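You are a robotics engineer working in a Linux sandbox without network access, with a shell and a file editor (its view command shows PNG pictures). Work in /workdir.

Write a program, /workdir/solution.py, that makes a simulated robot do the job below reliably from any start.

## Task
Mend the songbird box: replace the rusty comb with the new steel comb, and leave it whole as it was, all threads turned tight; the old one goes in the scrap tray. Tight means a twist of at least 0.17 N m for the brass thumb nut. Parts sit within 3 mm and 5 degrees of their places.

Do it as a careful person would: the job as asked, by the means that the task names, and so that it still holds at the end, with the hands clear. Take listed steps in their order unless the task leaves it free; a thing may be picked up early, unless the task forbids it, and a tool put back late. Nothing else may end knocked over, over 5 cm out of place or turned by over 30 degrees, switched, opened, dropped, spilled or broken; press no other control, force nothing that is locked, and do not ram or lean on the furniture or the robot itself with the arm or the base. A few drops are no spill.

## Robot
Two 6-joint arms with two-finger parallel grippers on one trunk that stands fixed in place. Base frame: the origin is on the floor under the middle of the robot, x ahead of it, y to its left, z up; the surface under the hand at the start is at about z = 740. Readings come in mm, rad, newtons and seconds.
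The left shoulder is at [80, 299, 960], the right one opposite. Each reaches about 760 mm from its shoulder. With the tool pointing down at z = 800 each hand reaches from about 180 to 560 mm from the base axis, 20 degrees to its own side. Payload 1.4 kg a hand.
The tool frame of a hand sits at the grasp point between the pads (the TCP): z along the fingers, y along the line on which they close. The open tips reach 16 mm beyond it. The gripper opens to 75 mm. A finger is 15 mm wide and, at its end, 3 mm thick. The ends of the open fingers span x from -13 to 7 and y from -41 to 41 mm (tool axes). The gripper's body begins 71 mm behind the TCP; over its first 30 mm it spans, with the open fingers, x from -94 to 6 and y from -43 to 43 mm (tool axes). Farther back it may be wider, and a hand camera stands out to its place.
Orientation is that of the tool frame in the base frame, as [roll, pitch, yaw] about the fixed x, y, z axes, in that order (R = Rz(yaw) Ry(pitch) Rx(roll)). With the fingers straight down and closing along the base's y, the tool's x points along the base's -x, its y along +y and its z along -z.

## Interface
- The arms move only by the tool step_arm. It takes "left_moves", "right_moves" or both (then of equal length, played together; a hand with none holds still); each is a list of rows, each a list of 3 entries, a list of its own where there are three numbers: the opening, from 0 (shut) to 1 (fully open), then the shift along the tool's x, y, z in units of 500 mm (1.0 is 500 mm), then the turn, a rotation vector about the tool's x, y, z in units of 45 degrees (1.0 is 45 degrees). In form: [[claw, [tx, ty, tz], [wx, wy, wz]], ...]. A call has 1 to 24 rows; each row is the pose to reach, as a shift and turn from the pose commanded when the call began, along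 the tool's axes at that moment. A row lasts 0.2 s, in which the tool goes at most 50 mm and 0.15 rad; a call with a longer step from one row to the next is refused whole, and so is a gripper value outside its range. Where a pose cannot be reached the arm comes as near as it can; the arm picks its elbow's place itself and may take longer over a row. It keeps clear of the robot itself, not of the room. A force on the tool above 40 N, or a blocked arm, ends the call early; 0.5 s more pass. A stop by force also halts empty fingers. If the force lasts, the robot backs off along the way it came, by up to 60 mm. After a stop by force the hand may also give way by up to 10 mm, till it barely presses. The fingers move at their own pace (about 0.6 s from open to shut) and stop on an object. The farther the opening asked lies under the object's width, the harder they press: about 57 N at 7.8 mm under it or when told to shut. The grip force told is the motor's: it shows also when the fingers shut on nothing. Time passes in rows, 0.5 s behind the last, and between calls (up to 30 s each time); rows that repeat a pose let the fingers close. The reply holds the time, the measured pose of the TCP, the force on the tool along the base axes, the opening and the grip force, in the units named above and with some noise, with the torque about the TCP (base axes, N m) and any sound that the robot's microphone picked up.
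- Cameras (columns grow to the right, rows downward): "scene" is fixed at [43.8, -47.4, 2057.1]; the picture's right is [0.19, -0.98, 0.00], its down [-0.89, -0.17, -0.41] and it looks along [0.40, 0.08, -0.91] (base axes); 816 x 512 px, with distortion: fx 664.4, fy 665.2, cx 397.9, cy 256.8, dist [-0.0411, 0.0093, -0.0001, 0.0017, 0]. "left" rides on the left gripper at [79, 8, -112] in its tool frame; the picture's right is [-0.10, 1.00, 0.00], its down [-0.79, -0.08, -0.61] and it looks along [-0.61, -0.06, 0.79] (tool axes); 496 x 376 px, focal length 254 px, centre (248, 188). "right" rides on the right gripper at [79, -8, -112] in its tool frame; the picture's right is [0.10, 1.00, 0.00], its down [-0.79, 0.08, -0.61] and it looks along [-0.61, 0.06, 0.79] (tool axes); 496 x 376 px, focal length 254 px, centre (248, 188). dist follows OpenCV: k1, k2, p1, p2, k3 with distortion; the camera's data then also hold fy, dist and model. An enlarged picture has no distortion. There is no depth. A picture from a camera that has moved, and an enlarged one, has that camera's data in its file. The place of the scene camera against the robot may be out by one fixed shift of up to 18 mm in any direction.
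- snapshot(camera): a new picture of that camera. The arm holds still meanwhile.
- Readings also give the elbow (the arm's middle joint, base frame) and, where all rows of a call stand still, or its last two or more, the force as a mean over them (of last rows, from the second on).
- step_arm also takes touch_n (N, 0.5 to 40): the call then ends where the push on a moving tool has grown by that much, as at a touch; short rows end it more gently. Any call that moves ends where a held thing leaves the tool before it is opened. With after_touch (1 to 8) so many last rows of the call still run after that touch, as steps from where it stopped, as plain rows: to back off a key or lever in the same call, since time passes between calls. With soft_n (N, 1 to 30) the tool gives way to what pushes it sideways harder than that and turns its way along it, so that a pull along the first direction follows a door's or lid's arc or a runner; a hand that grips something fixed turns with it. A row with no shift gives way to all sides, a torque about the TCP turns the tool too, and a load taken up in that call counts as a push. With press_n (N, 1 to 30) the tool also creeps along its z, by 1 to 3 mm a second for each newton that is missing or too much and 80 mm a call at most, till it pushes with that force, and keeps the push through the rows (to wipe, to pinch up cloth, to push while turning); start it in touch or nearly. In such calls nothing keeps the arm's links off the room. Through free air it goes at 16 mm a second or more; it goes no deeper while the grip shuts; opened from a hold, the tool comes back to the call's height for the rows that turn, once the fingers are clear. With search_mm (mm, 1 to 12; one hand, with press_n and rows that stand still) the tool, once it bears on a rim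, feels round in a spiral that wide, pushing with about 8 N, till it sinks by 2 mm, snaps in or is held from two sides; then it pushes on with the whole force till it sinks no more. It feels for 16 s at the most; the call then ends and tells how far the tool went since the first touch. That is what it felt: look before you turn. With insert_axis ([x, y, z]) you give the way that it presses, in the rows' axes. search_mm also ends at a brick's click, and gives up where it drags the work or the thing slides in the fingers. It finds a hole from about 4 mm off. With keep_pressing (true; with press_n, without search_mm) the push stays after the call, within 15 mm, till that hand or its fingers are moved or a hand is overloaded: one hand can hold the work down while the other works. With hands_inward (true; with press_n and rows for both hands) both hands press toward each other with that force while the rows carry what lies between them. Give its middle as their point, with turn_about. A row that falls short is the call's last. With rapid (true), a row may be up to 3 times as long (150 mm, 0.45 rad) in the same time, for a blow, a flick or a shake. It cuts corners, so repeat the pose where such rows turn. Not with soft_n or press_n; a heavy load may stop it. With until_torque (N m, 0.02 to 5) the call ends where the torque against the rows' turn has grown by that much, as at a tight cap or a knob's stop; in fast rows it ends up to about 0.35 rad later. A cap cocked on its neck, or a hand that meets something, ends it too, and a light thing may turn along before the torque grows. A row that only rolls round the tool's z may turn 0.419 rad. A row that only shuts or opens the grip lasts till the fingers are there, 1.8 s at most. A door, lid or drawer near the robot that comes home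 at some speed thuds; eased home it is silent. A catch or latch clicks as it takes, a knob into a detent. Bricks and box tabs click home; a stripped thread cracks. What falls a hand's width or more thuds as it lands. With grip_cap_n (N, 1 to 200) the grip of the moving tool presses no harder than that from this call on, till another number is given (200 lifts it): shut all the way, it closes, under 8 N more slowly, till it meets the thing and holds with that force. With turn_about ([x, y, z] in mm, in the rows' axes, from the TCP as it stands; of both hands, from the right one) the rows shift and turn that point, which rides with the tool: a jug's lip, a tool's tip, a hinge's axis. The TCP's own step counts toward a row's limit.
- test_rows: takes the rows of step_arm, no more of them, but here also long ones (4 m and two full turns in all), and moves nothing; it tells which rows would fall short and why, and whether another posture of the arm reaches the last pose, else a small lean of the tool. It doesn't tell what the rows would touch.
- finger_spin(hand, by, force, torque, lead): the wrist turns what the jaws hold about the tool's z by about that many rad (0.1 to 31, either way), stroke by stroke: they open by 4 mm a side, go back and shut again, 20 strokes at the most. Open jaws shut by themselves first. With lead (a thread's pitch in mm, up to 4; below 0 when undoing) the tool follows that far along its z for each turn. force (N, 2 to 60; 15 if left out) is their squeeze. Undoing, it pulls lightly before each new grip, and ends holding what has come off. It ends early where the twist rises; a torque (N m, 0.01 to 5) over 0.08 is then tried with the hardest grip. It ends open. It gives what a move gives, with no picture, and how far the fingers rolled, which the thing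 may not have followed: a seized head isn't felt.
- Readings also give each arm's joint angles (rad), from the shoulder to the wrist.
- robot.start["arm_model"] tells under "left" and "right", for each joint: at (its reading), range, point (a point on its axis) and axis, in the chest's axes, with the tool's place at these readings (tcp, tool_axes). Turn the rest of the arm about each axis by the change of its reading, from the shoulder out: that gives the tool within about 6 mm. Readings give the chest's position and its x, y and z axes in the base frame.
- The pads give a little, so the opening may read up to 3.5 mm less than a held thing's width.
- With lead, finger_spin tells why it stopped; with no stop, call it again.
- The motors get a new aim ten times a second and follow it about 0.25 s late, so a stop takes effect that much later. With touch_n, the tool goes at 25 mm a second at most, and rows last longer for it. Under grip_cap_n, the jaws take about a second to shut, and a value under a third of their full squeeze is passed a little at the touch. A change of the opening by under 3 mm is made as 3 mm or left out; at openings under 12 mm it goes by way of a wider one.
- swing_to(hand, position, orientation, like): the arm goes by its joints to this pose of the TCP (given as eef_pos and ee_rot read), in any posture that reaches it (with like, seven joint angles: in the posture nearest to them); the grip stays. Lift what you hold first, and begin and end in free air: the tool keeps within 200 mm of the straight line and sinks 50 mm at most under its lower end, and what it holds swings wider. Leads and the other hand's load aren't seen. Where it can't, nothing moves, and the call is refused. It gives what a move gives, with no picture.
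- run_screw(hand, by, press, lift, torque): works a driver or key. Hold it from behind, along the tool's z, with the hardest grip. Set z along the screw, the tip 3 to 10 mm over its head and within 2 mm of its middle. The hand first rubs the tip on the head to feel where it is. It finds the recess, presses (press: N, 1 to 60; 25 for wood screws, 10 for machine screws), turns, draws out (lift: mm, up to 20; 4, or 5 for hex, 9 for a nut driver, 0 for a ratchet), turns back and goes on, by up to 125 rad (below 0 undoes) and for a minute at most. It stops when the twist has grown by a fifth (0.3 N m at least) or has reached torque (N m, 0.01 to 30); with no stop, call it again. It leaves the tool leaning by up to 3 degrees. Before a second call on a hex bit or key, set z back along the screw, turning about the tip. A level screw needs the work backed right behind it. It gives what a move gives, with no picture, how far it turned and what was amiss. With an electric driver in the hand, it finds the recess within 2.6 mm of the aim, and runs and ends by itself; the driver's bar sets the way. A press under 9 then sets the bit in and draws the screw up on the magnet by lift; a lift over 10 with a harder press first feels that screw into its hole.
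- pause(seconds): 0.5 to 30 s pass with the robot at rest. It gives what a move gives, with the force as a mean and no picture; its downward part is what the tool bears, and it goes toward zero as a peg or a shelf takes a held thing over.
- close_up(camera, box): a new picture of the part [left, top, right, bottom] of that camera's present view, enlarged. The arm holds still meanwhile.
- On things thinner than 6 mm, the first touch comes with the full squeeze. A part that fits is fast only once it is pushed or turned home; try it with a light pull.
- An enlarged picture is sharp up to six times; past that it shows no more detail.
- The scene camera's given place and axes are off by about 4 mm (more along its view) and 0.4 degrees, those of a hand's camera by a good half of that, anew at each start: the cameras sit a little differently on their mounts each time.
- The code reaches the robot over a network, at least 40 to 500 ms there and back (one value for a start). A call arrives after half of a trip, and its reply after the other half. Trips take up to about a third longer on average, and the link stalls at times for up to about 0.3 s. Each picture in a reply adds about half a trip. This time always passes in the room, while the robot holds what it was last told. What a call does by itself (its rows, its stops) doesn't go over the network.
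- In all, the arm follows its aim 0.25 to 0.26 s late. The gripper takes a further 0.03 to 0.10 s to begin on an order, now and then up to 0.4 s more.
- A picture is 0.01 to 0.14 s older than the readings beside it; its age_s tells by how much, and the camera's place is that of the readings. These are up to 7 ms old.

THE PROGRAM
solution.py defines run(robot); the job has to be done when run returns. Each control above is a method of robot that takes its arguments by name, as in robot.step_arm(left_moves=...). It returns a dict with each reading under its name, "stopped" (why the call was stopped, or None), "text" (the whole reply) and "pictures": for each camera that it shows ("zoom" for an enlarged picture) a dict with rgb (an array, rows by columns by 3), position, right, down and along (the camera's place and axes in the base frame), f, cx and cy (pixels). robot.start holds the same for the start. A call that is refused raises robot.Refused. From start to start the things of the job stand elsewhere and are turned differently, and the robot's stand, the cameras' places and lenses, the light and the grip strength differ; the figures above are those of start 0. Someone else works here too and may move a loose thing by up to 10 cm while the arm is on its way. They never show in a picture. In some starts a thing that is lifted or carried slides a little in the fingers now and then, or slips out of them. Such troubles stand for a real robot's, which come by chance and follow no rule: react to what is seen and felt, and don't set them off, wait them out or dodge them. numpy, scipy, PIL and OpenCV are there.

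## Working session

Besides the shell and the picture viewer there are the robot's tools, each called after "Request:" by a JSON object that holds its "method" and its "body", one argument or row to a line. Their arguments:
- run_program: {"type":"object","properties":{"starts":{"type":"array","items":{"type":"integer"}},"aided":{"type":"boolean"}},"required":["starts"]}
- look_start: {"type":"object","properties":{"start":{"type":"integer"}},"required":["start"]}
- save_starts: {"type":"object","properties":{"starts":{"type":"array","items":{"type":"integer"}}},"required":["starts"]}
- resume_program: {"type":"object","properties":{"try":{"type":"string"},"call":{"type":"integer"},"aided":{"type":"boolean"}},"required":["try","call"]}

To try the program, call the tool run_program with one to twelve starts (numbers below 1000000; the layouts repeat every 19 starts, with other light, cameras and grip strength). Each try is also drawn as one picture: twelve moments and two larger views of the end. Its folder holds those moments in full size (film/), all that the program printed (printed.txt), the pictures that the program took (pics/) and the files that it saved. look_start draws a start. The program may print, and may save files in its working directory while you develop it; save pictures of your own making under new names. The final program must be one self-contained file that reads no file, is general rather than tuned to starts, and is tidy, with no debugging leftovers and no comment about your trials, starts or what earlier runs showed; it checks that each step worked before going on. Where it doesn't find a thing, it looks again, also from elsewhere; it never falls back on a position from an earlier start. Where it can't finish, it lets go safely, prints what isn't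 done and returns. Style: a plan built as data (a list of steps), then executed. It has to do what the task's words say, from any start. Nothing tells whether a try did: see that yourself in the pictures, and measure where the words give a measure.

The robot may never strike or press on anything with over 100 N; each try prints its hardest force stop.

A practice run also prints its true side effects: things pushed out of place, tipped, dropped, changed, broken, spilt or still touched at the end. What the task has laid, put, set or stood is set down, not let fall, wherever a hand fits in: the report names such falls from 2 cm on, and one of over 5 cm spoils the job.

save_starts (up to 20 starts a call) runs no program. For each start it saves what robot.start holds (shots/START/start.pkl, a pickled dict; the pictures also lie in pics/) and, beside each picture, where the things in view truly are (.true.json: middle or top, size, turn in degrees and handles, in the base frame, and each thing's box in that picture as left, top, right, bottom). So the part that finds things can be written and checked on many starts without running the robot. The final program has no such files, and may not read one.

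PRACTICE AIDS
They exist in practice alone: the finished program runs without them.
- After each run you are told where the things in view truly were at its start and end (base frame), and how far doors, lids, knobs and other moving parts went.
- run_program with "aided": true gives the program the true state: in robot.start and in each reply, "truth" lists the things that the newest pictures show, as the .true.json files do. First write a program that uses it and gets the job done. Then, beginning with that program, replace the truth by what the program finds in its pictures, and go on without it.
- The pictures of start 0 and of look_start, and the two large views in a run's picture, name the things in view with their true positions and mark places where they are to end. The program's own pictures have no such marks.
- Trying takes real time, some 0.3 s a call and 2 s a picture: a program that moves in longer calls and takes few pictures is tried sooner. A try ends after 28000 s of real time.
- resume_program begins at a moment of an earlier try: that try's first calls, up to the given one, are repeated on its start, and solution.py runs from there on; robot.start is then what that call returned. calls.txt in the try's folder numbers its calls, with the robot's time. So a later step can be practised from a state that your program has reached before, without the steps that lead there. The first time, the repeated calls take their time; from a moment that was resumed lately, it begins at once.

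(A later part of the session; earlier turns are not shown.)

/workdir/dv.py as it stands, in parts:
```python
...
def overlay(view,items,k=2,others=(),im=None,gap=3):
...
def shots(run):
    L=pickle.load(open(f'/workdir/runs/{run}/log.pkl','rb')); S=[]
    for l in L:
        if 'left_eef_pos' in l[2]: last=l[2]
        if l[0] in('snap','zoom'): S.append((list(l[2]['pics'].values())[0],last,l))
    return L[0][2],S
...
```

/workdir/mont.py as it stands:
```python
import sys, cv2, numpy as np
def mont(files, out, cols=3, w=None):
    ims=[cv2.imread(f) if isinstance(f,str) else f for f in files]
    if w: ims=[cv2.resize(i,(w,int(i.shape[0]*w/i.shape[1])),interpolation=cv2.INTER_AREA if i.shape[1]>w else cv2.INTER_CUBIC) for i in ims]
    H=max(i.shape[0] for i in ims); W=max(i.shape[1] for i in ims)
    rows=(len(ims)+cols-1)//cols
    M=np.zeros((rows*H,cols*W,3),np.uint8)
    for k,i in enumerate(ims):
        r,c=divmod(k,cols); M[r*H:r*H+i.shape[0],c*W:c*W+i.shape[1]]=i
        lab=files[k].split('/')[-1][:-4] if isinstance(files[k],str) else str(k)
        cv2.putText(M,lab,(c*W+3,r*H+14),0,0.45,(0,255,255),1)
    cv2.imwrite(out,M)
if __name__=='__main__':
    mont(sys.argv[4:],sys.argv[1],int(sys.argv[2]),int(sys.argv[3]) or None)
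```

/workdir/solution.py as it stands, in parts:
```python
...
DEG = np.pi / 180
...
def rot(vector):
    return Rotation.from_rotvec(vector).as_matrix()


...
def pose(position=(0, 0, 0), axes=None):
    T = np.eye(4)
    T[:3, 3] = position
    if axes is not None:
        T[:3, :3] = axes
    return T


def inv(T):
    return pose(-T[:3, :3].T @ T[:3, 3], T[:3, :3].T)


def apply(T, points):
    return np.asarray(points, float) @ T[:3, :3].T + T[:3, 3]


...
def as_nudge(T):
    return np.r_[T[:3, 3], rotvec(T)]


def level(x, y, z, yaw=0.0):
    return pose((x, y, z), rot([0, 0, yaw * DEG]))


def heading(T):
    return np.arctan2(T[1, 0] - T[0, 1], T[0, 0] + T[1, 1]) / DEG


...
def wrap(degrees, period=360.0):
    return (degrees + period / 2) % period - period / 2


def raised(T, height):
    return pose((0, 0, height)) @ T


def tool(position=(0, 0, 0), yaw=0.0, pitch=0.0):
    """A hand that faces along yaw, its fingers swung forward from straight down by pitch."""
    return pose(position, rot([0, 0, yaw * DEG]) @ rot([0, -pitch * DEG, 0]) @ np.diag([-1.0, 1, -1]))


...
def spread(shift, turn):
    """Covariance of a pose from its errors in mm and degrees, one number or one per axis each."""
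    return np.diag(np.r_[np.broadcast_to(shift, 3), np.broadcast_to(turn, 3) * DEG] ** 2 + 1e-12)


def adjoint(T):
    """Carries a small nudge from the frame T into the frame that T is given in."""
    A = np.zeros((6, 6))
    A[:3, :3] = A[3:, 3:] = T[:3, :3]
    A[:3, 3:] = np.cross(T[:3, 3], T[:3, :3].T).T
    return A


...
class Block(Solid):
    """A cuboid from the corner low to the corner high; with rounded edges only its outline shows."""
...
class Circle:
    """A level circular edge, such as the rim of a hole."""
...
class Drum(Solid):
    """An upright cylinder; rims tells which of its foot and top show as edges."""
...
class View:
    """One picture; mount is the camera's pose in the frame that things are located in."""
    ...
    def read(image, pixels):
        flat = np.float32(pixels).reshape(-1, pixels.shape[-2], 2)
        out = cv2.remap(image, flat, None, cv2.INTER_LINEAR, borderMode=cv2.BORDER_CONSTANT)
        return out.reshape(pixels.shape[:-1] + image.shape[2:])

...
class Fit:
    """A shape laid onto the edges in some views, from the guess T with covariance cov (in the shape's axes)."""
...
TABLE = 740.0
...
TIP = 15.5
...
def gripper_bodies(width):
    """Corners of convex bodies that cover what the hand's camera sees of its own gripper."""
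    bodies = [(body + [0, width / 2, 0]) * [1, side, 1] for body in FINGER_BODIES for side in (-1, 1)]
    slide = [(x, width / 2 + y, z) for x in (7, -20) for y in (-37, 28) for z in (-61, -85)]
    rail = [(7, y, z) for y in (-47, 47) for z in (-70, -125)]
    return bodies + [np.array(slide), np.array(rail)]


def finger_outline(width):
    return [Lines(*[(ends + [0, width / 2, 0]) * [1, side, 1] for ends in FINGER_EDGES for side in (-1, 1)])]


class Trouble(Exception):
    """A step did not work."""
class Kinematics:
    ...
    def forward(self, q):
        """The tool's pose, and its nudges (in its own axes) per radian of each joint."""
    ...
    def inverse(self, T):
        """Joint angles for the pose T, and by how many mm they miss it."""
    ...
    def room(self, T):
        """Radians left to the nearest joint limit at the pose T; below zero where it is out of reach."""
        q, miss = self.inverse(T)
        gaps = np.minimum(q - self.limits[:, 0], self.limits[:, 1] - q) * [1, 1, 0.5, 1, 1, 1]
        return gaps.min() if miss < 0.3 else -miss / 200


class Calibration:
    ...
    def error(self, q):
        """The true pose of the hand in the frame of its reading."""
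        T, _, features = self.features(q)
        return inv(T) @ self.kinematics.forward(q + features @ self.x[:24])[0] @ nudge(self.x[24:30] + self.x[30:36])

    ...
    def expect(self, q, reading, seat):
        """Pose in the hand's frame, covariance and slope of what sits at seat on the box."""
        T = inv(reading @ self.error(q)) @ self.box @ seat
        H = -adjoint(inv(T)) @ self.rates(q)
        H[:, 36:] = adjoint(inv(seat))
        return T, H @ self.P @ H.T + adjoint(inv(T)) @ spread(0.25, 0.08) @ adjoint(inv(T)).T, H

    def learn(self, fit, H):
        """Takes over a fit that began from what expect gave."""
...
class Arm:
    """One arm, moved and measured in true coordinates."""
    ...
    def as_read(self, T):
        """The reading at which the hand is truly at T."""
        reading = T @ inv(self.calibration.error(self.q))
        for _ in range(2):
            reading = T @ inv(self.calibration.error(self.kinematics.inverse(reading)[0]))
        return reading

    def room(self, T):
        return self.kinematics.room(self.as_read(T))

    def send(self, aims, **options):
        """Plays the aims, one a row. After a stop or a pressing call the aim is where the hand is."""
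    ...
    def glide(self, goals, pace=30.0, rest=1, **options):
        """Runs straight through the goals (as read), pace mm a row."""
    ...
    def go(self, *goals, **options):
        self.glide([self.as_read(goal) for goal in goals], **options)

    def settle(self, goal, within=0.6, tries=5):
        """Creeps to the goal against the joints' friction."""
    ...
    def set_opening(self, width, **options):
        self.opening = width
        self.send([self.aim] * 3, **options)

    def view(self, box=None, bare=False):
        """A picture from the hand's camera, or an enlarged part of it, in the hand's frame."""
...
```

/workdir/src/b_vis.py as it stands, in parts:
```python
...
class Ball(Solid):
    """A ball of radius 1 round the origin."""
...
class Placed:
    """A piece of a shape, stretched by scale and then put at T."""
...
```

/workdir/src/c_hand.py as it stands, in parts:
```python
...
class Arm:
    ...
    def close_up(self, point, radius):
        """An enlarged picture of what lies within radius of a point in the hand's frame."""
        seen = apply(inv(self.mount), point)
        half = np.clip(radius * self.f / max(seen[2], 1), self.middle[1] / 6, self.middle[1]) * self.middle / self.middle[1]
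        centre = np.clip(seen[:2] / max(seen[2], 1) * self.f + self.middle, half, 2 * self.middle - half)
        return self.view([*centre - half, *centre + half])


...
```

View /workdir/v/a.png

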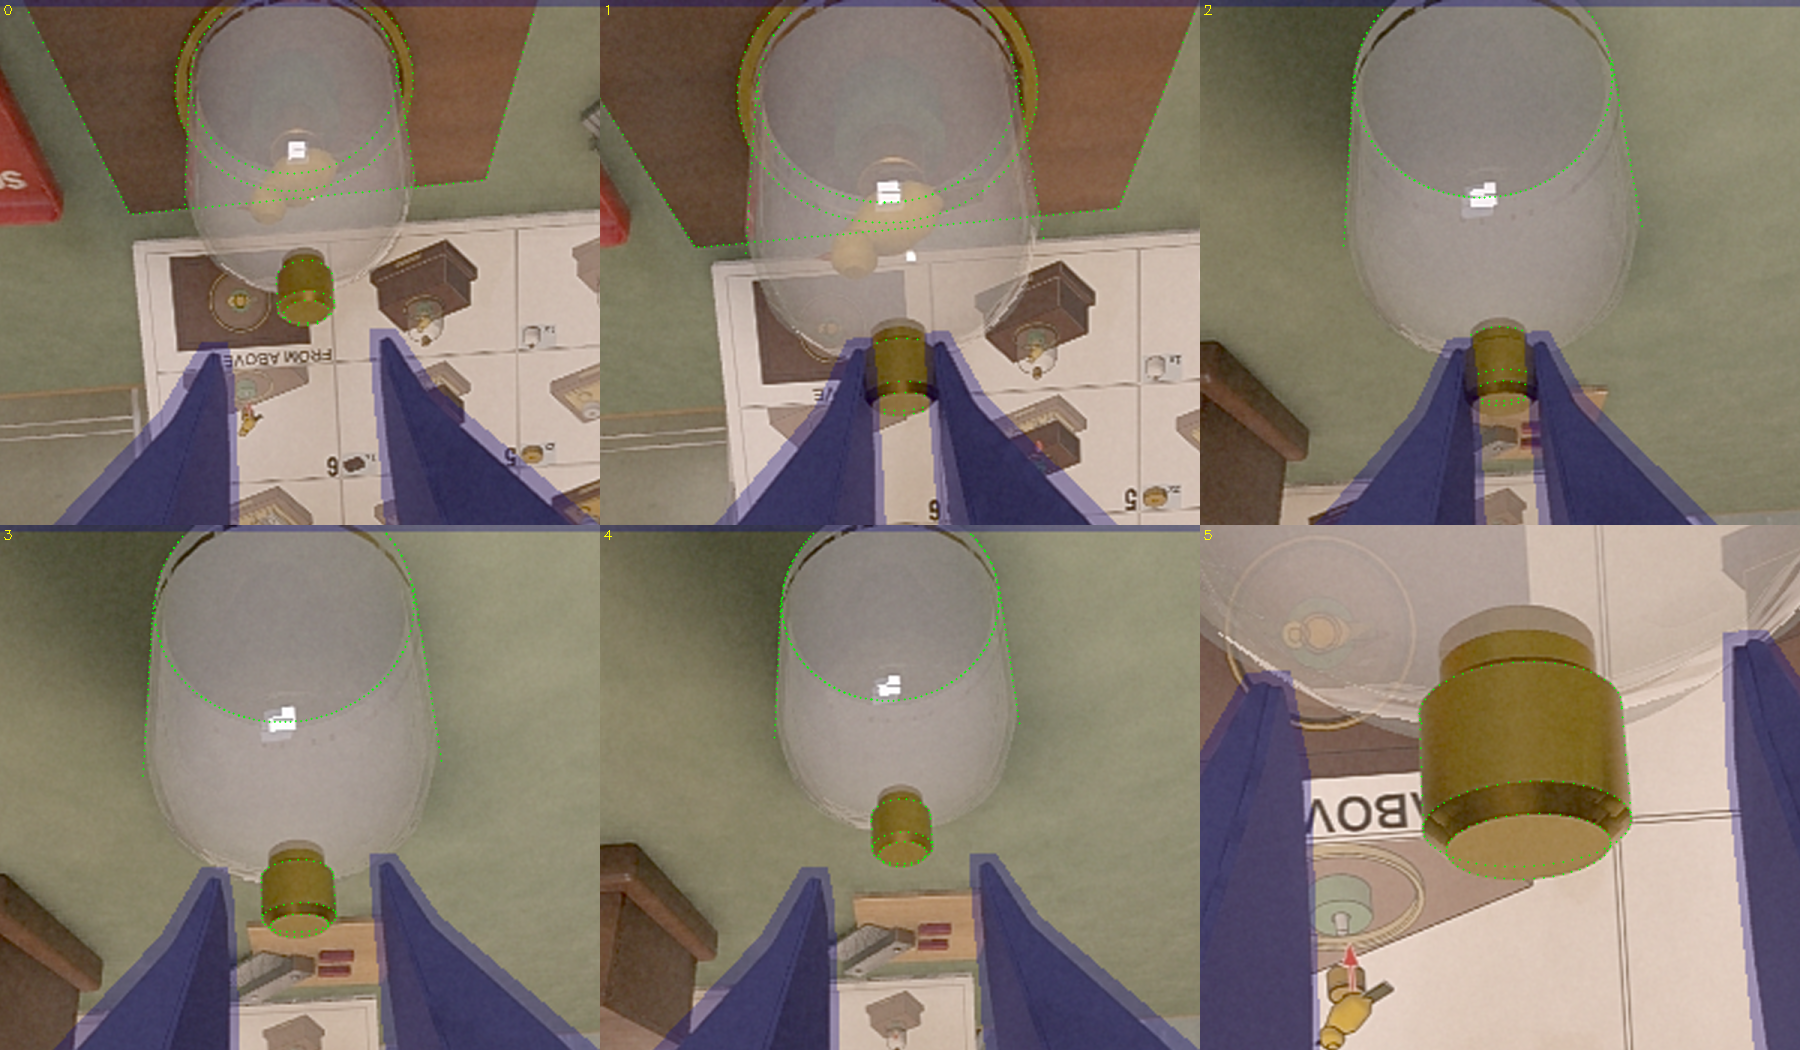

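```bash
cd /workdir
cat > src/d_parts.py <<'EOF'


# ---------------------------------------------------------------- the box and its parts
# Every frame has its origin under the middle of the thing. On the box, the label faces -x and the studs stand at +y.

def tipped(y, z, degrees):
    return pose((0, y, z), rot([degrees * DEG, 0, 0]))


def placed(shape, T):
    return [Placed(piece, T) for piece in shape]


STUD_X, STUD_Y, STUD_TOP, POST_TOP = 27.0, 56.0, 72.0, 121.0
THREAD_PITCH = 0.8
BASE = [Block((-64, -93, 0), (64, 93, 26), 5)]
POST = [Drum(0, 0, 32.4, POST_TOP, 3)]
WORKS = [Block((-45.2, -74.4, 26), (45.2, 74.4, 32.4), 0.8), Block((-36, 6, 34.6), (36, 22.8, 51.4), 8.39),
         Drum(16.2, -47.3, 32.4, 46.8, 20, (False, True)), Drum(-25.9, -40.2, 32.4, 36.9, 12.5, (False, True)),
         Block((-39, 47, 32.4), (39, 65, 41)), *[Drum(x, STUD_Y, 41, STUD_TOP, 2.5) for x in (-STUD_X, STUD_X)]]
BOX_BULK = [((-64, -93, 0), (64, 93, 26)), ((-45, -75, 0), (45, 75, 54)), ((-30, 53, 0), (30, 59, STUD_TOP)),
            ((-3, -3, 0), (3, 3, POST_TOP))]
TRAY_BULK = [((-66, -56, 0), (66, 56, 22))]
TRAY_FLOOR = 4.0


class Part:
    """A part of the box.

    The pads take it at the height grip, the fingertips no lower than floor, and then read width. On the box the
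    hand faces along yaw with pitch. Raised by free, it is off what it sits on; raised by entry, it begins to fit.
    It looks the same when turned by symmetry degrees (0: by any).
    """

    def __init__(self, shape, seat, grip, floor, width, yaw, pitch, entry, free, symmetry, squeeze=200):
        self.shape, self.seat, self.grip, self.floor, self.width = shape, pose(seat), grip, floor, width
        self.yaw, self.pitch, self.entry, self.free = yaw, pitch, entry, free
        self.symmetry, self.squeeze = symmetry, squeeze
        corners = np.vstack([piece.corners for piece in shape])
        self.low, self.high = corners.min(axis=0), corners.max(axis=0)
        self.middle, self.radius = (self.low + self.high) / 2, np.linalg.norm(self.high - self.low) / 2

    def grasp(self, yaw, pitch, bank=0.0):
        """The hand's pose in the part's frame; bank leans it towards one finger."""
        depth = TIP - (self.grip - self.floor - 5.8 * np.sin(pitch * DEG)) / np.cos(pitch * DEG)
        banked = level(0, 0, self.grip, yaw) @ pose(axes=rot([bank * DEG, 0, 0]))
        return banked @ tool(pitch=pitch) @ pose((0, 0, -depth))


def holes(height):
    return [Circle(x, 0, height, 3.0) for x in (-STUD_X, STUD_X)]


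def nut(x):
    return Part([Drum(0, 0, 4, 14, 12.4), Drum(0, 0, 0, 4, 7), Circle(0, 0, 14, 2.75)], (x, STUD_Y, 63),
                grip=9, floor=2, width=23.3, yaw=0, pitch=13, entry=9, free=9, symmetry=0)


def comb():
    return Part([Block((-39, -9, 0), (39, 9, 13)), Block((-34.8, -32.5, 0), (34.8, -9, 3.5)), *holes(13)],
                (0, STUD_Y, 41), grip=9.5, floor=5, width=17, yaw=0, pitch=15, entry=31, free=31, symmetry=360)


PARTS = {
    "dome": Part([Drum(0, 0, 83, 94, 9), Circle(0, 0, 96, 7), Drum(0, 0, 0.4, 52, 38, (True, False))], (0, 0, 94),
                 grip=89, floor=82, width=17, yaw=0, pitch=26, entry=5, free=58, symmetry=0, squeeze=35),
    "bird": Part([Drum(0, 0, 0, 12.5, 9.5), Placed(Ball(), tipped(0.5, 24.9, -27), (8.6, 13.8, 8.3)),
                  Placed(Ball(), tipped(-11, 35.2, 0), (6.6, 6.6, 6.6)),
                  Placed(Block((-3.7, -5.6, -1), (3.7, 5.6, 1)), tipped(19.2, 18.4, -12))], (0, 0, 111),
                 grip=7, floor=1.5, width=17.8, yaw=-90, pitch=13, entry=10, free=10, symmetry=360),
    "cover": Part([Block((-53, -82, 0), (53, 82, 68)), Circle(0, 0, 73, 43.3), Circle(0, 0, 73, 39.4),
                   Drum(0, 0, 68, 84, 16)], (0, 0, 26),
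                  grip=78, floor=71, width=31, yaw=0, pitch=22, entry=35, free=95, symmetry=180),
    "near nut": nut(-STUD_X),
    "far nut": nut(STUD_X),
    "bar": Part([Block((-39, -8, 0), (39, 8, 9)), *holes(9)], (0, STUD_Y, 54),
                grip=6, floor=1.8, width=15, yaw=0, pitch=15, entry=18, free=18, symmetry=180),
    "rusty comb": comb(),
    "steel comb": comb(),
}
EOF
cat > src/e_job.py <<'EOF'


# ---------------------------------------------------------------- moving among the things

def box_points(low, high, step=16):
    grid = np.meshgrid(*[np.linspace(a, b, int((b - a) / step) + 2) for a, b in zip(low, high)])
    return np.stack(grid, axis=-1).reshape(-1, 3)


def hand_points(width):
    """Points that fill the hand: fingers, body and camera."""
    fingers = [a + share * (b - a) for body in gripper_bodies(width)[:4] for a in body for b in body for share in (0, 0.4)]
    return np.vstack([np.unique(np.round(fingers), axis=0), box_points((-94, -45, -190), (6, 45, -71), 24),
                      box_points((6, -20, -150), (105, 36, -92), 20)])


def about(point, cov):
    """A covariance for errors about a point, carried to the origin."""
    carry = adjoint(pose(point))
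    return carry @ cov @ carry.T


class Job:
    def __init__(self, robot):
        self.robot, self.arm = robot, Arm(robot, "left")
        self.calibration = self.arm.calibration
        self.places = self.calibration.places
        self.seated = {name: part.seat for name, part in PARTS.items() if name != "steel comb"}
        self.loose = set()
        self.held, self.hold = None, None

    def where(self, name):
        return self.places["box"] @ self.seated[name] if name in self.seated else self.places[name]

    def clearance(self, hands, width=None, ignore=(), table=True):
        """The least gap between the hand, with what it holds, at these poses and the things around."""
        points = hand_points(self.arm.opening if width is None else width)
        if self.held:
            points = np.vstack([points, apply(self.hold, box_points(PARTS[self.held].low, PARTS[self.held].high))])
        points = np.vstack([apply(hand, points) for hand in hands])
        return self.gap(points, ignore, table)

    def gap(self, points, ignore=(), table=True):
        gaps = [points[:, 2].min() - TABLE if table else 999.0]
        for name in {"box", "tray", *self.seated, *self.loose} - set(ignore):
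            if name in self.seated or name in self.places:
                local = apply(inv(self.where(name)), points)
                bulk = {"box": BOX_BULK, "tray": TRAY_BULK}.get(name) or [(PARTS[name].low, PARTS[name].high)]
                gaps += [np.linalg.norm(local - np.clip(local, low, high), axis=1).min() for low, high in bulk]
        return min(gaps)

    def travel(self, goal):
        """Goes to a pose in free air, over whatever stands between."""
        arm, kinematics = self.arm, self.arm.kinematics
        ends = [arm.T, goal]
        for height in np.arange(min(T[2, 3] for T in ends), TABLE + 340, 15):
            first, last = (kinematics.inverse(arm.as_read(raised(T, max(0, height - T[2, 3]))))[0] for T in ends)
            joints = np.linspace(first, last, int(np.abs((last - first) * [2, 2, 2, 1, 1, 1]).max() / 0.12) + 2)
            path = [kinematics.forward(q)[0] for q in joints]
            if self.clearance([T @ self.calibration.error(q) for T, q in zip(path, joints)]) > 22:
                break
        arm.glide(path + [arm.as_read(goal)], pace=40)
        self.check()

    def check(self):
        """Raises where the last move was stopped or lost what the hand held."""
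        if self.held and abs(self.arm.width - PARTS[self.held].width) > 4:
            raise Trouble(f"the {self.held} slipped out of the fingers")
        if self.arm.stopped:
            raise Trouble(f"the arm was stopped: {self.arm.stopped}")

    # ------------------------------------------------------------ seeing

    def shape(self, name, without=None):
        if name != "box":
            return PARTS[name].shape
        outside = [n for n in self.seated if n in ("cover", "dome") or n == "bird" and "dome" not in self.seated]
        names, shape = (outside, BASE + POST) if "cover" in self.seated else (self.seated, BASE + POST + WORKS)
        return shape + [piece for n in names if n != without for piece in placed(PARTS[n].shape, self.seated[n])]

    def pictures(self, name, focus=None, radius=55):
        """Views of a thing: a close-up of a small one; of a large one the whole picture and a close-up of focus."""
        arm = self.arm
        T, cov, _ = self.calibration.expect(name, arm.q, arm.reading)
        if name in PARTS and PARTS[name].radius < 60:
            part = PARTS[name]
            return [arm.close_up(apply(T, part.middle), part.radius + 6 + 2 * np.sqrt(cov[0, 0] + cov[1, 1]))]
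        return [arm.view()] + ([] if focus is None else [arm.close_up(apply(T, focus), radius)])

    def sight(self, name, views, without=None):
        """Lays a thing's shape onto the views and, if it fits, corrects its place and the hand's."""
        arm = self.arm
        T, cov, H = self.calibration.expect(name, arm.q, arm.reading)
        others = [(PARTS[self.held].shape, self.hold)] if self.held else []
        if without:
            others.append((PARTS[without].shape, T @ self.seated[without]))
        fit = Fit(views, self.shape(name, without), T, cov, others)
        fit.good = fit.share > 0.36 and fit.count > 40
        if fit.good:
            self.calibration.learn(fit, H)
        return fit

    def look_at(self, name):
        """Looks at a part where it is, on the box or off it."""
        if name in self.seated:
            fit = self.sight("box", self.pictures("box", apply(self.seated[name], (0, 0, PARTS[name].grip))))
        else:
            fit = self.sight(name, self.pictures(name))
        if not fit.good:
            raise Trouble(f"the {name} is not where it was")

    def inspect(self, views=None):
        """Measures how the held part sits in the fingers."""
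        part = PARTS[self.held]
        views = views or [self.arm.view() if part.radius > 60 else
                          self.arm.close_up(apply(self.hold, part.middle), part.radius + 8)]
        carry = adjoint(inv(self.hold) @ pose(apply(self.hold, (0, 0, part.grip))))
        fit = Fit(views, part.shape, self.hold, carry @ spread((2, 1, 2), (1.5, 3, 1.5)) @ carry.T)
        if fit.share > 0.36:
            self.hold = fit.T
        return fit

    def learn_camera(self):
        """Finds where the hand's camera sits from the outline of the fingers."""
        arm = self.arm
        arm.set_opening(45)
        views = [arm.view(bare=True), arm.view([160, 120, 336, 253], bare=True)]
        fit = Fit(views[:1], finger_outline(arm.width), np.eye(4), spread(2.5, 0.2))
        fit = Fit(views, finger_outline(arm.width), fit.T, spread(1.5, 0.2))
        arm.mount = inv(fit.T) @ arm.mount
        return fit

    @staticmethod
    def viewpoint(target, yaw, pitch, distance):
        """The hand's pose that shows the target clear of the fingers."""
        axes = tool((0, 0, 0), yaw, pitch)[:3, :3]
        return pose(np.array(target) - axes @ (distance * np.array([-0.36, -0.06, 0.93]) + [79, 8, -112]), axes)

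    def survey_box(self):
        self.arm.set_opening(0)
        for yaw, pitch, distance in ((0, 15, 340), (-50, 15, 320), (0, 35, 330), (40, 20, 320)):
            self.travel(self.viewpoint(apply(self.places["box"], (0, 0, 70)), yaw, pitch, distance))
            self.sight("box", [self.arm.view()])

    # ------------------------------------------------------------ taking and setting down

    def approach(self, name, grasp):
        """Brings the open fingers down round a part, looking at it on the way."""
        arm, part = self.arm, PARTS[name]
        above = part.high[2] - part.floor
        arm.opening = part.width + 13
        self.travel(raised(self.where(name) @ grasp, above + 35))
        self.look_at(name)
        arm.go(raised(self.where(name) @ grasp, above + 4), pace=15)
        self.look_at(name)
        arm.go(self.where(name) @ grasp, pace=8)
        self.check()
        self.look_at(name)
        arm.settle(self.where(name) @ grasp, within=1.2, tries=3)

    def grip(self, name):
        arm, part = self.arm, PARTS[name]
        arm.set_opening(0, grip_cap_n=part.squeeze)
        if abs(arm.width - part.width) > 2.5:
            raise Trouble(f"the fingers missed the {name}")

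    def carry(self, name):
        """Notes that the part now goes with the hand."""
        self.held, self.hold = name, inv(self.arm.T) @ self.where(name)
        self.seated.pop(name, None)
        self.loose.discard(name)

    def draw_off(self, height):
        """Lifts the held part straight up; a pull grows by steps till the part comes."""
        arm, start = self.arm, self.arm.T
        for pull in range(12, 100, 8):
            arm.go(raised(start, pull), pace=4, rest=2)
            self.check()
            if arm.T[2, 3] - start[2, 3] > 5:
                break
        else:
            raise Trouble(f"the {self.held} does not come off")
        arm.go(raised(start, max(height, arm.T[2, 3] - start[2, 3])), pace=8)
        self.check()

    def take_off(self, name):
        part = PARTS[name]
        self.approach(name, part.grasp(part.yaw, part.pitch))
        self.grip(name)
        self.carry(name)
        self.draw_off(part.free + 15)
        self.inspect()

    def choose_grasp(self, name):
        """The most natural way to take a loose part that is within reach and clear of the things around."""
        part, place = PARTS[name], self.where(name)
        turns = range(0, 360, 15) if part.symmetry == 0 else (0, 180)
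        options = [(3 * abs(bank) + 4 * abs(skew) + abs(pitch - part.pitch)
                    + (abs(wrap(heading(place) + turn)) / 5 if part.symmetry < 360 else 60 * (turn != 0)),
                    part.yaw + turn + skew, pitch, bank)
                   for turn in turns for pitch in (part.pitch, 0, 22, 30, 36, 42) for bank in (0, -8, 8, -16, 16)
                   for skew in (0, -10, 10, -20, 20)]
        for _, yaw, pitch, bank in sorted(options):
            if abs(wrap(heading(place) + yaw)) < 150:
                grasp = part.grasp(yaw, pitch, bank)
                hands = [raised(place @ grasp, height) for height in (0, 45)]
                if min(map(self.arm.room, hands)) > 0.1 and self.clearance(hands, part.width + 13, [name], False) > 8:
                    return grasp
        raise Trouble(f"the {name} lies out of reach")

    def pick_up(self, name):
        self.approach(name, self.choose_grasp(name))
        self.grip(name)
        self.carry(name)
        self.draw_off(25)
        self.inspect()

    def lower(self, goal, lag=5.0, most=25.0):
        """Lowers the held part to the goal and on till something bears it; tells by how much it ends above it."""
        arm, hand = self.arm, goal @ inv(self.hold)
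        for depth in np.arange(lag + 2, most + 1, 5):
            arm.go(raised(hand, -depth), pace=4, rest=2)
            self.check()
            if arm.T[2, 3] - hand[2, 3] + depth > lag:
                break
        return arm.T[2, 3] - hand[2, 3]

    def let_go(self):
        """Eases off the push, opens and rises clear; gives the pose where the part was left."""
        arm, part = self.arm, PARTS[self.held]
        arm.glide([raised(arm.reading, -1)], pace=4)
        left = arm.T @ self.hold
        arm.set_opening(part.width + 11)
        self.held = None
        arm.go(raised(arm.T, part.high[2] - part.floor + 12), pace=8)
        return left

    def set_down(self, spot):
        name = self.held
        self.travel(raised(spot, 25) @ inv(self.hold))
        self.inspect()
        self.arm.go(raised(spot, 8) @ inv(self.hold), pace=8, rest=0)
        self.lower(spot)
        left = self.let_go()
        self.loose.add(name)
        self.calibration.place(name, level(*left[:2, 3], spot[2, 3], heading(left)), spread((4, 4, 0.2), (0.1, 0.1, 3)))
        self.look_at(name)

    # ------------------------------------------------------------ the nuts

    def nut_pose(self, name, yaw, rise=0.0):
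        part = PARTS[name]
        return raised(self.places["box"] @ self.seated[name] @ part.grasp(yaw, part.pitch), rise)

    def swing(self, name):
        """The widest range of headings through which the hand can turn a nut."""
        yaws = [yaw for yaw in range(-100, 91, 5) if self.arm.room(self.nut_pose(name, yaw)) > 0.13]
        return yaws[0], yaws[-1]

    def arc(self, name, start, end, step, rise=0.0):
        """The rows that turn the hand about a nut's axis."""
        shares = np.linspace(0, 1, int(abs(end - start) / step) + 2)[1:]
        return [self.arm.as_read(self.nut_pose(name, start + share * (end - start), rise * share)) for share in shares]

    def gauge_nut(self, name):
        """Measures how high a nut stands over its seat."""
        part = PARTS[name]
        views = self.pictures("box", apply(self.seated[name], part.middle), 45)
        box = self.sight("box", views, without=name)
        fit = Fit(views, part.shape, box.T @ self.seated[name], spread((0.2, 0.2, 1.2), 0.1), [(self.shape("box", name), box.T)])
        if not box.good or fit.share < 0.36:
            raise Trouble(f"the {name} is not on its stud")
        height = (inv(box.T @ part.seat) @ fit.T)[2, 3]
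        self.seated[name] = raised(part.seat, height)
        return height

    def stroke(self, name, start, end):
        """Grips a nut, turns it, lets go and turns back."""
        arm, rise = self.arm, THREAD_PITCH * (end - start) / 360
        turn = self.arc(name, start, end, 20, rise)
        self.seated[name] = raised(self.seated[name], rise)
        back = self.arc(name, end, start, 24)
        arm.send([arm.aim, *turn, turn[-1], turn[-1], *back, back[-1]],
                 [0] * (len(turn) + 2) + [PARTS[name].width + 11] * (len(back) + 2), rapid=True, grip_cap_n=200)
        self.check()

    def unscrew(self, name):
        arm, part = self.arm, PARTS[name]
        start, end = self.swing(name)
        self.approach(name, part.grasp(0, part.pitch))
        for here, there in ((0, end), (end, start)):
            arm.send(self.arc(name, here, there, 20) + [arm.as_read(self.nut_pose(name, there))], rapid=True)
            height = self.gauge_nut(name)
        for count in range(45):
            if height < 5.0:
                self.stroke(name, start, end)
                height = self.seated[name][2, 3] - part.seat[2, 3]
                if count % 3 == 0:
                    height = self.gauge_nut(name)
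                continue
            turn = self.arc(name, start, end, 18)
            arm.send([arm.aim, *turn, turn[-1]], [0] * (len(turn) + 2), rapid=True)
            low = arm.T
            arm.go(raised(low, 12), pace=6, rest=2)
            if arm.T[2, 3] - low[2, 3] > 6:
                self.held, self.hold = name, inv(low) @ self.where(name)
                del self.seated[name]
                arm.go(raised(low, 25), pace=8)
                self.inspect()
                return
            back = self.arc(name, end, start, 24)
            arm.send([turn[-1]] * 3 + back + back[-1:], [0, 0] + [part.width + 11] * (len(back) + 2), rapid=True)
            height = self.gauge_nut(name)
        raise Trouble(f"the {name} does not come off")
EOF
cat > src/z_dev.py <<'EOF'


import pickle, os, sys, time, traceback
np.set_printoptions(precision=2,suppress=True,linewidth=170)
SIX=np.array([1,1,1,DEG,DEG,DEG])
def realtime():
    open('.t','w').write('x'); return os.stat('.t').st_mtime
class Rec:
    "dev only: logs every call"
    def __init__(s,robot,n=0):
        s.r=robot; s.start=robot.start; s.Refused=robot.Refused
        s.L=[('start',{},s.strip(s.start),None)]; s.n=n; s.f=open('dbg.txt','w'); s.np=0; s.t0=realtime(); s.fits=[]; s.truth={}
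        s.note(s.start)
    def note(s,r):
        if r.get('truth'): s.last_truth=r['truth']
        for t in r.get('truth') or []: s.truth[t['name']]=t
    def strip(s,r):
        d={k:v for k,v in r.items() if k!='pictures'}; d['pics']=r.get('pictures',{}); return d
    def __getattr__(s,name):
        def call(**kw):
            s.n+=1
            r=getattr(s.r,name)(**kw); s.note(r)
            s.L.append((name if name not in('snapshot','close_up') else 'snap',kw,s.strip(r),None))
            if 'left_eef_pos' in r:
                extra=[l for l in r['text'].split('\n') if not l.startswith(('left_','right_','chest','t:','left joints','right joints'))]
                o={k:v for k,v in kw.items() if not k.endswith('_moves') and k not in('rapid','grip_cap_n')}
                s.log(f"#{s.n} {len(kw.get('left_moves',kw.get('right_moves',[])))}r {o or ''} t={r['t']:.0f} p={r['left_eef_pos']} F={np.round(r.get('left_mean force',r['left_contact_force']),1).tolist()} Tz={r['left_ft_torque'][2]} w={r['left_gripper_width']} {' | '.join(extra)}")
            else: s.np+=1
            return r
        return call
    def log(s,*a): print(*a,file=s.f,flush=True)
    def save(s):
        pickle.dump(s.L,open('log.pkl','wb')); pickle.dump(freeze(s.fits),open('fits.pkl','wb'))
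def freeze(o,memo=None):
    memo={} if memo is None else memo
    if isinstance(o,Rec): return ('@robot',)
    if id(o) in memo: return memo[id(o)][0]
    if isinstance(o,dict):
        d={}; memo[id(o)]=(d,o); d.update({k:freeze(v,memo) for k,v in o.items() if k not in('reply','cache','tone')}); return d
    if isinstance(o,(list,tuple)): return type(o)(freeze(v,memo) for v in o)
    if globals().get(type(o).__name__) is type(o) and hasattr(o,'__dict__'):
        d={'@':type(o).__name__}; memo[id(o)]=(d,o); d['v']=freeze(o.__dict__,memo); return d
    return o
def thaw(o,robot=None,memo=None):
    memo={} if memo is None else memo
    if isinstance(o,tuple) and len(o)==1 and isinstance(o[0],str) and o[0]=='@robot': return robot
    if id(o) in memo: return memo[id(o)]
    if isinstance(o,dict) and '@' in o:
        x=object.__new__(globals()[o['@']]); memo[id(o)]=x; x.__dict__.update(thaw(o['v'],robot,memo)); return x
    if isinstance(o,dict):
        d={}; memo[id(o)]=d; d.update({k:thaw(v,robot,memo) for k,v in o.items()}); return d
    if isinstance(o,(list,tuple)): return type(o)(thaw(v,robot,memo) for v in o)
    return o
REC=[None]
def log(*a): REC[0].log(*a)
_view=Arm.view
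def _v(self,*a,**k):
    v=_view(self,*a,**k); v.index=REC[0].np-1; return v
def _wrapfit(cls,name):
    f=getattr(cls,name)
    def g(self,*a,**k):
        r=f(self,*a,**k); F=r
        if isinstance(F,Fit):
            what=a[0] if a and isinstance(a[0],str) else self.held
            log(f"  {name} {what} fit{len(REC[0].fits)} pic{[getattr(v,'index',-1) for v in F.views]} share={F.share:.2f} n={F.count} d={as_nudge(inv(F.guess)@F.T)/SIX}")
            REC[0].fits.append(dict(what=what,views=[(getattr(v,'index',-1),v.mount) for v in F.views],width=self.arm.width,shape=F.shape,others=F.others,guess=F.guess,prior=F.prior,T=F.T,hand=self.arm.T))
        else: log(f"  {name} {[x for x in a if isinstance(x,(str,int,float))]} -> {r}")
        return r
    setattr(cls,name,g)
def dev_run(robot,steps,resume=None,wrap_names=()):
    Arm.view=_v
    for n in ('sight','inspect','learn_camera','gauge_nut','lower','swing',*wrap_names): _wrapfit(Job,n)
    first=0
    if resume:
        ck=pickle.load(open(f'/workdir/runs/{resume[0]}/ck_{resume[1]}.pkl','rb'))
        rec=REC[0]=Rec(robot,ck['n']); job=thaw(ck['job'],rec); first=resume[1]; rec.truth={**ck['truth'],**rec.truth}
    else:
        rec=REC[0]=Rec(robot); job=Job(rec)
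    try:
        for i,(f,*args) in list(enumerate(steps))[first:]:
            pickle.dump(dict(n=rec.n,job=freeze(job),truth=rec.truth),open(f'ck_{i}.pkl','wb'))
            log(f"== step {i} at call {rec.n} real {realtime()-rec.t0:.0f}s: {f.__name__} {[a for a in args if isinstance(a,str)]}")
            f(job,*args)
        pickle.dump(dict(n=rec.n,job=freeze(job),truth=rec.truth),open(f'ck_{len(steps)}.pkl','wb'))
        log(f"== step {len(steps)} at call {rec.n} real {realtime()-rec.t0:.0f}s: end")
    except Exception:
        log(traceback.format_exc()); print(traceback.format_exc()[-600:])
    finally: rec.save()
EOF
cat > e5.py <<'EOF'
RESUME=None
def begin(job):
    a=job.arm; b=job.robot.truth['songbird box']['centre']
    job.calibration.place('box',level(b[0],b[1],740),spread((3,3,0.3),(0.03,0.03,1)))
    a.go(tool((330,400,1000)),tool((330,480,900))); job.learn_camera(); a.go(tool((330,400,1000)))
    job.survey_box()
    t=job.robot.truth['scrap tray']; job.calibration.place('tray',level(*t['centre'][:2],740,t['yaw']+90),spread(1,1))
def park(job,x,y,yaw): job.set_down(level(x,y,740,yaw))
def to_tray(job):
    T=job.places['tray']; a=job.arm
    hy=np.degrees(np.arctan2(T[1,3]-299,T[0,3]-80))
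    for yaw in (hy,hy-20,hy-40,hy-60):
        spot=level(*T[:2,3],744,yaw)@pose((-10,12,0)); log('room',yaw,a.room(spot@inv(job.hold)))
    job.set_down(level(400,450,740,0))
def views(job):
    a=job.arm; a.set_opening(0)
    for y,p,d in ((0,13,190),(-80,13,190),(0,40,190)):
        job.travel(job.viewpoint(apply(job.places['box'],(0,56,55)),y,p,d)); job.sight('box',job.pictures('box',(0,56,55),35))
STEPS=[(begin,),(Job.take_off,'dome'),(park,290,230,0),(Job.take_off,'bird'),(park,290,400,60),(Job.take_off,'cover'),(park,300,40,-30),
  (Job.unscrew,'near nut'),(park,400,300,-60),(Job.unscrew,'far nut'),(park,400,360,-60),(Job.take_off,'bar'),(park,340,480,30),(Job.take_off,'rusty comb'),(to_tray,),(views,)]
def run(robot): dev_run(robot,STEPS,RESUME)
EOF
cat > dev.sh <<'EOF'
cd /workdir; cat src/[a-y]_*.py src/z_dev.py "$@" > solution.py; python -c "import ast;ast.parse(open('solution.py').read())"
EOF
cat > fits.py <<'EOF'
"fits.py RUN '[fit numbers]' cols width : overlays of logged fits (green = result, red = guess)"
import sys
from dv import *
exec(open('src/z_dev.py').read())
def load(run):
    st,S=shots(run); return S,thaw(pickle.load(open(f'runs/{run}/fits.pkl','rb')))
def views_of(S,f): return [View(S[i][0],M,gripper_bodies(f['width'])) for i,M in f['views']]
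if __name__=='__main__':
    S,F=load(sys.argv[1]); ims=[]
    for k in eval(sys.argv[2]):
        f=F[k]
        for v in views_of(S,f)[-1 if len(sys.argv)>5 else 0:]:
            im=overlay(v,[(f['shape'],f['T'])],k=3,others=f['others'],gap=4); cv2.putText(im,f"fit {k} {f['what']}",(90,40),0,1.2,(255,255,255),2); ims.append(im)
    mont(ims,'v/a.png',int(sys.argv[3]),int(sys.argv[4]))
EOF
sh dev.sh e5.py
```

```text
(no output)
```

Request:
{"method": "run_program", "body": {
  "starts": [0],
  "aided": true
}}

```text
start 0: the program ran to its end; ended at 76 s after 50 calls; force stops 0; side effects: wm bird is still touched; picture: runs/011_start0/film.png
truly, at the start (base frame, mm): songbird box middle [530.0, 190.0, 800.0], turned -90.0 degrees; steel comb middle [621.0, 390.0, 752.0], turned -130.0 degrees; walnut cover middle [530.0, 190.0, 808.0], turned -90.0 degrees; clear dome middle [530.0, 190.0, 882.0], turned -90.0 degrees; yellow bird middle [530.0, 194.0, 871.0], turned -90.0 degrees; scrap tray top [592.0, -16.0, 744.0], turned -95.0 degrees; scrap tray middle [592.0, -16.0, 751.0], turned -95.0 degrees
truly, at the end (base frame, mm): songbird box middle [530.0, 190.0, 800.0], turned -90.0 degrees; steel comb middle [621.0, 390.0, 752.0], turned -130.0 degrees; walnut cover middle [530.0, 190.0, 808.0], turned -90.0 degrees; clear dome middle [290.0, 232.0, 788.0], turned -91.0 degrees; yellow bird middle [530.0, 194.0, 871.0], turned -90.0 degrees; scrap tray top [592.0, -16.0, 744.0], turned -95.0 degrees; scrap tray middle [592.0, -16.0, 751.0], turned -95.0 degrees; songbird leaflet middle [809.0, 266.0, 873.0], turned -92.0 degrees; spares board middle [611.0, 437.0, 746.0], turned -94.0 degrees
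Traceback (most recent call last):
  File "solution.py", line 1127, in dev_run
    f(job,*args)
    ~^^^^^^^^^^^
  File "solution.py", line 919, in take_off
    self.grip(name)
    ~~~~~~~~~^^^^^^
  File "solution.py", line 895, in grip
    raise Trouble(f"the fingers missed the {name}")
<run_path>.Trouble: the fingers missed the bird
```

```bash
cd /workdir; cut -c1-170 runs/011_start0/dbg.txt | head -75; python fits.py 011_start0 "[5,8,9,10,-2,-1]" 3 600 last
```

```text
== step 0 at call 0 real 0s: begin []
#1 11r  t=3 p=[330.3, 481.2, 901.5] F=[0.1, -1.1, 1.1] Tz=-0.02 w=75.1 
#2 3r  t=4 p=[330.3, 480.5, 901.2] F=[1.2, 0.3, 0.7] Tz=-0.01 w=45.1 
  learn_camera None fit0 pic[0, 1] share=0.83 n=469 d=[-0.01 -0.01  0.1  -0.04  0.03 -0.06]
#5 6r  t=7 p=[329.8, 401.0, 999.0] F=[-0.6, 0.2, -1.1] Tz=-0.02 w=45.1 
#6 3r  t=8 p=[329.5, 401.0, 999.9] F=[-0.8, 0.1, -0.9] Tz=-0.01 w=0.0 
#7 13r  t=12 p=[433.2, 200.8, 996.6] F=[-1.6, 0.5, -0.8] Tz=0.01 w=0.0 
  sight box fit1 pic[2] share=0.76 n=376 d=[-5.57  0.85 -5.52  2.05  1.23 -6.35]
#9 13r  t=15 p=[488.2, 259.3, 978.2] F=[-1.2, -0.6, -0.3] Tz=0.07 w=0.0 
  sight box fit2 pic[3] share=0.75 n=445 d=[-0.05 -1.77  1.   -0.2   0.48 -0.07]
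#11 21r  t=21 p=[387.7, 204.2, 942.7] F=[2.7, -0.4, 0.3] Tz=-0.03 w=0.0 
  sight box fit3 pic[4] share=0.67 n=396 d=[ 0.51 -1.22 -0.67  0.12  0.16 -0.14]
#13 19r  t=26 p=[445.3, 137.1, 970.5] F=[-1.2, 0.7, -0.7] Tz=0.02 w=0.0 
  sight box fit4 pic[5] share=0.76 n=453 d=[-0.23 -0.17 -0.26 -0.02  0.05 -0.04]
== step 1 at call 14 real 30s: take_off ['dome']
#15 11r  t=29 p=[527.4, 191.4, 977.1] F=[-1.4, 0.1, -0.3] Tz=0.01 w=30.0 
  sight box fit5 pic[6, 7] share=0.76 n=470 d=[-0.75  3.18  0.41  0.22  0.36  0.1 ]
#18 4r  t=31 p=[528.8, 192.9, 947.6] F=[2.7, -0.4, -0.4] Tz=0.02 w=30.0 
  sight box fit6 pic[8, 9] share=0.75 n=508 d=[-0.83  0.28 -0.05  0.09  0.14  0.03]
#21 4r  t=33 p=[527.9, 193.0, 930.5] F=[3.9, -1.4, 1.4] Tz=0.04 w=30.0 
  sight box fit7 pic[10, 11] share=0.73 n=575 d=[ 0.14 -0.2   0.24  0.    0.02  0.01]
#24 3r  t=36 p=[527.8, 192.8, 930.3] F=[-0.2, -0.3, -0.0] Tz=0.0 w=17.0 
#25 6r  t=38 p=[524.7, 193.3, 938.5] F=[-2.7, 0.6, -2.6] Tz=-0.03 w=17.0 
#26 9r  t=40 p=[525.6, 192.8, 1001.6] F=[-2.8, 1.8, -1.9] Tz=-0.03 w=17.0 
  inspect dome fit8 pic[12] share=0.82 n=132 d=[-1.31  0.03  0.37  0.03  0.19 -0.  ]
== step 2 at call 27 real 56s: park []
#28 24r  t=46 p=[284.2, 236.0, 900.9] F=[1.2, 1.2, -0.1] Tz=-0.05 w=17.0 
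#29 2r  t=47 p=[283.9, 235.0, 862.0] F=[0.6, 0.8, 0.7] Tz=-0.01 w=17.0 
  inspect dome fit9 pic[13] share=0.73 n=132 d=[ 0.   -0.13  0.4  -0.09 -0.28 -0.  ]
#31 3r  t=49 p=[284.6, 235.3, 845.1] F=[0.0, 0.6, 1.3] Tz=0.01 w=17.0 
#32 6r  t=51 p=[287.1, 235.1, 836.0] F=[-1.7, -1.1, 7.2] Tz=0.02 w=17.0 
  lower [] -> -0.6856535054138249
#33 3r  t=52 p=[287.1, 234.7, 836.2] F=[-0.6, 0.1, 0.4] Tz=-0.01 w=17.0 
#34 3r  t=53 p=[287.1, 234.7, 836.2] F=[-0.1, 0.1, 0.8] Tz=0.02 w=28.1 
#35 5r  t=55 p=[285.8, 235.3, 861.1] F=[1.0, -0.6, -1.1] Tz=0.0 w=28.1 
  sight dome fit10 pic[14] share=0.70 n=138 d=[-0.22  0.07 -0.47 -0.03  0.03  0.01]
== step 3 at call 36 real 82s: take_off ['bird']
#37 24r  t=61 p=[501.5, 188.7, 973.7] F=[-8.9, 0.6, -4.2] Tz=0.08 w=31.1 
#38 18r  t=65 p=[569.5, 178.1, 948.7] F=[-1.3, -0.3, -0.4] Tz=0.03 w=31.1 left hand out of reach, approached as far as the arm can: row 16 (row 16: joint 4 at its end (1 
  sight box fit11 pic[15, 16] share=0.67 n=1456 d=[-1.    3.8   2.5  -0.48 -0.24  0.21]
#41 3r  t=67 p=[571.6, 183.0, 916.5] F=[-0.3, 0.3, -1.6] Tz=0.0 w=31.1 
  sight box fit12 pic[17, 18] share=0.61 n=1574 d=[ 0.93 -3.27 -0.96  0.04  0.05 -0.05]
#44 7r  t=70 p=[582.4, 178.7, 879.8] F=[-0.3, 0.7, 1.6] Tz=0.0 w=31.1 
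  sight box fit13 pic[19, 20] share=0.62 n=1493 d=[-1.48 -1.53 -0.13  0.05  0.19 -0.13]
#47 2r  t=72 p=[568.9, 181.8, 873.0] F=[10.6, -2.6, 2.2] Tz=0.03 w=30.7 
#48 2r  t=73 p=[565.0, 182.7, 874.3] F=[-2.2, 0.8, -1.4] Tz=0.09 w=30.7 
#49 2r  t=74 p=[564.2, 184.0, 874.6] F=[-2.3, 0.2, -2.2] Tz=0.14 w=30.3 
#50 3r  t=76 p=[546.7, 185.9, 873.7] F=[3.1, -0.7, 1.0] Tz=0.02 w=0.0 
Traceback (most recent call last):
  File "solution.py", line 1127, in dev_run
    f(job,*args)
    ~^^^^^^^^^^^
  File "solution.py", line 919, in take_off
    self.grip(name)
    ~~~~~~~~~^^^^^^
  File "solution.py", line 895, in grip
    raise Trouble(f"the fingers missed the {name}")
<run_path>.Trouble: the fingers missed the bird
```

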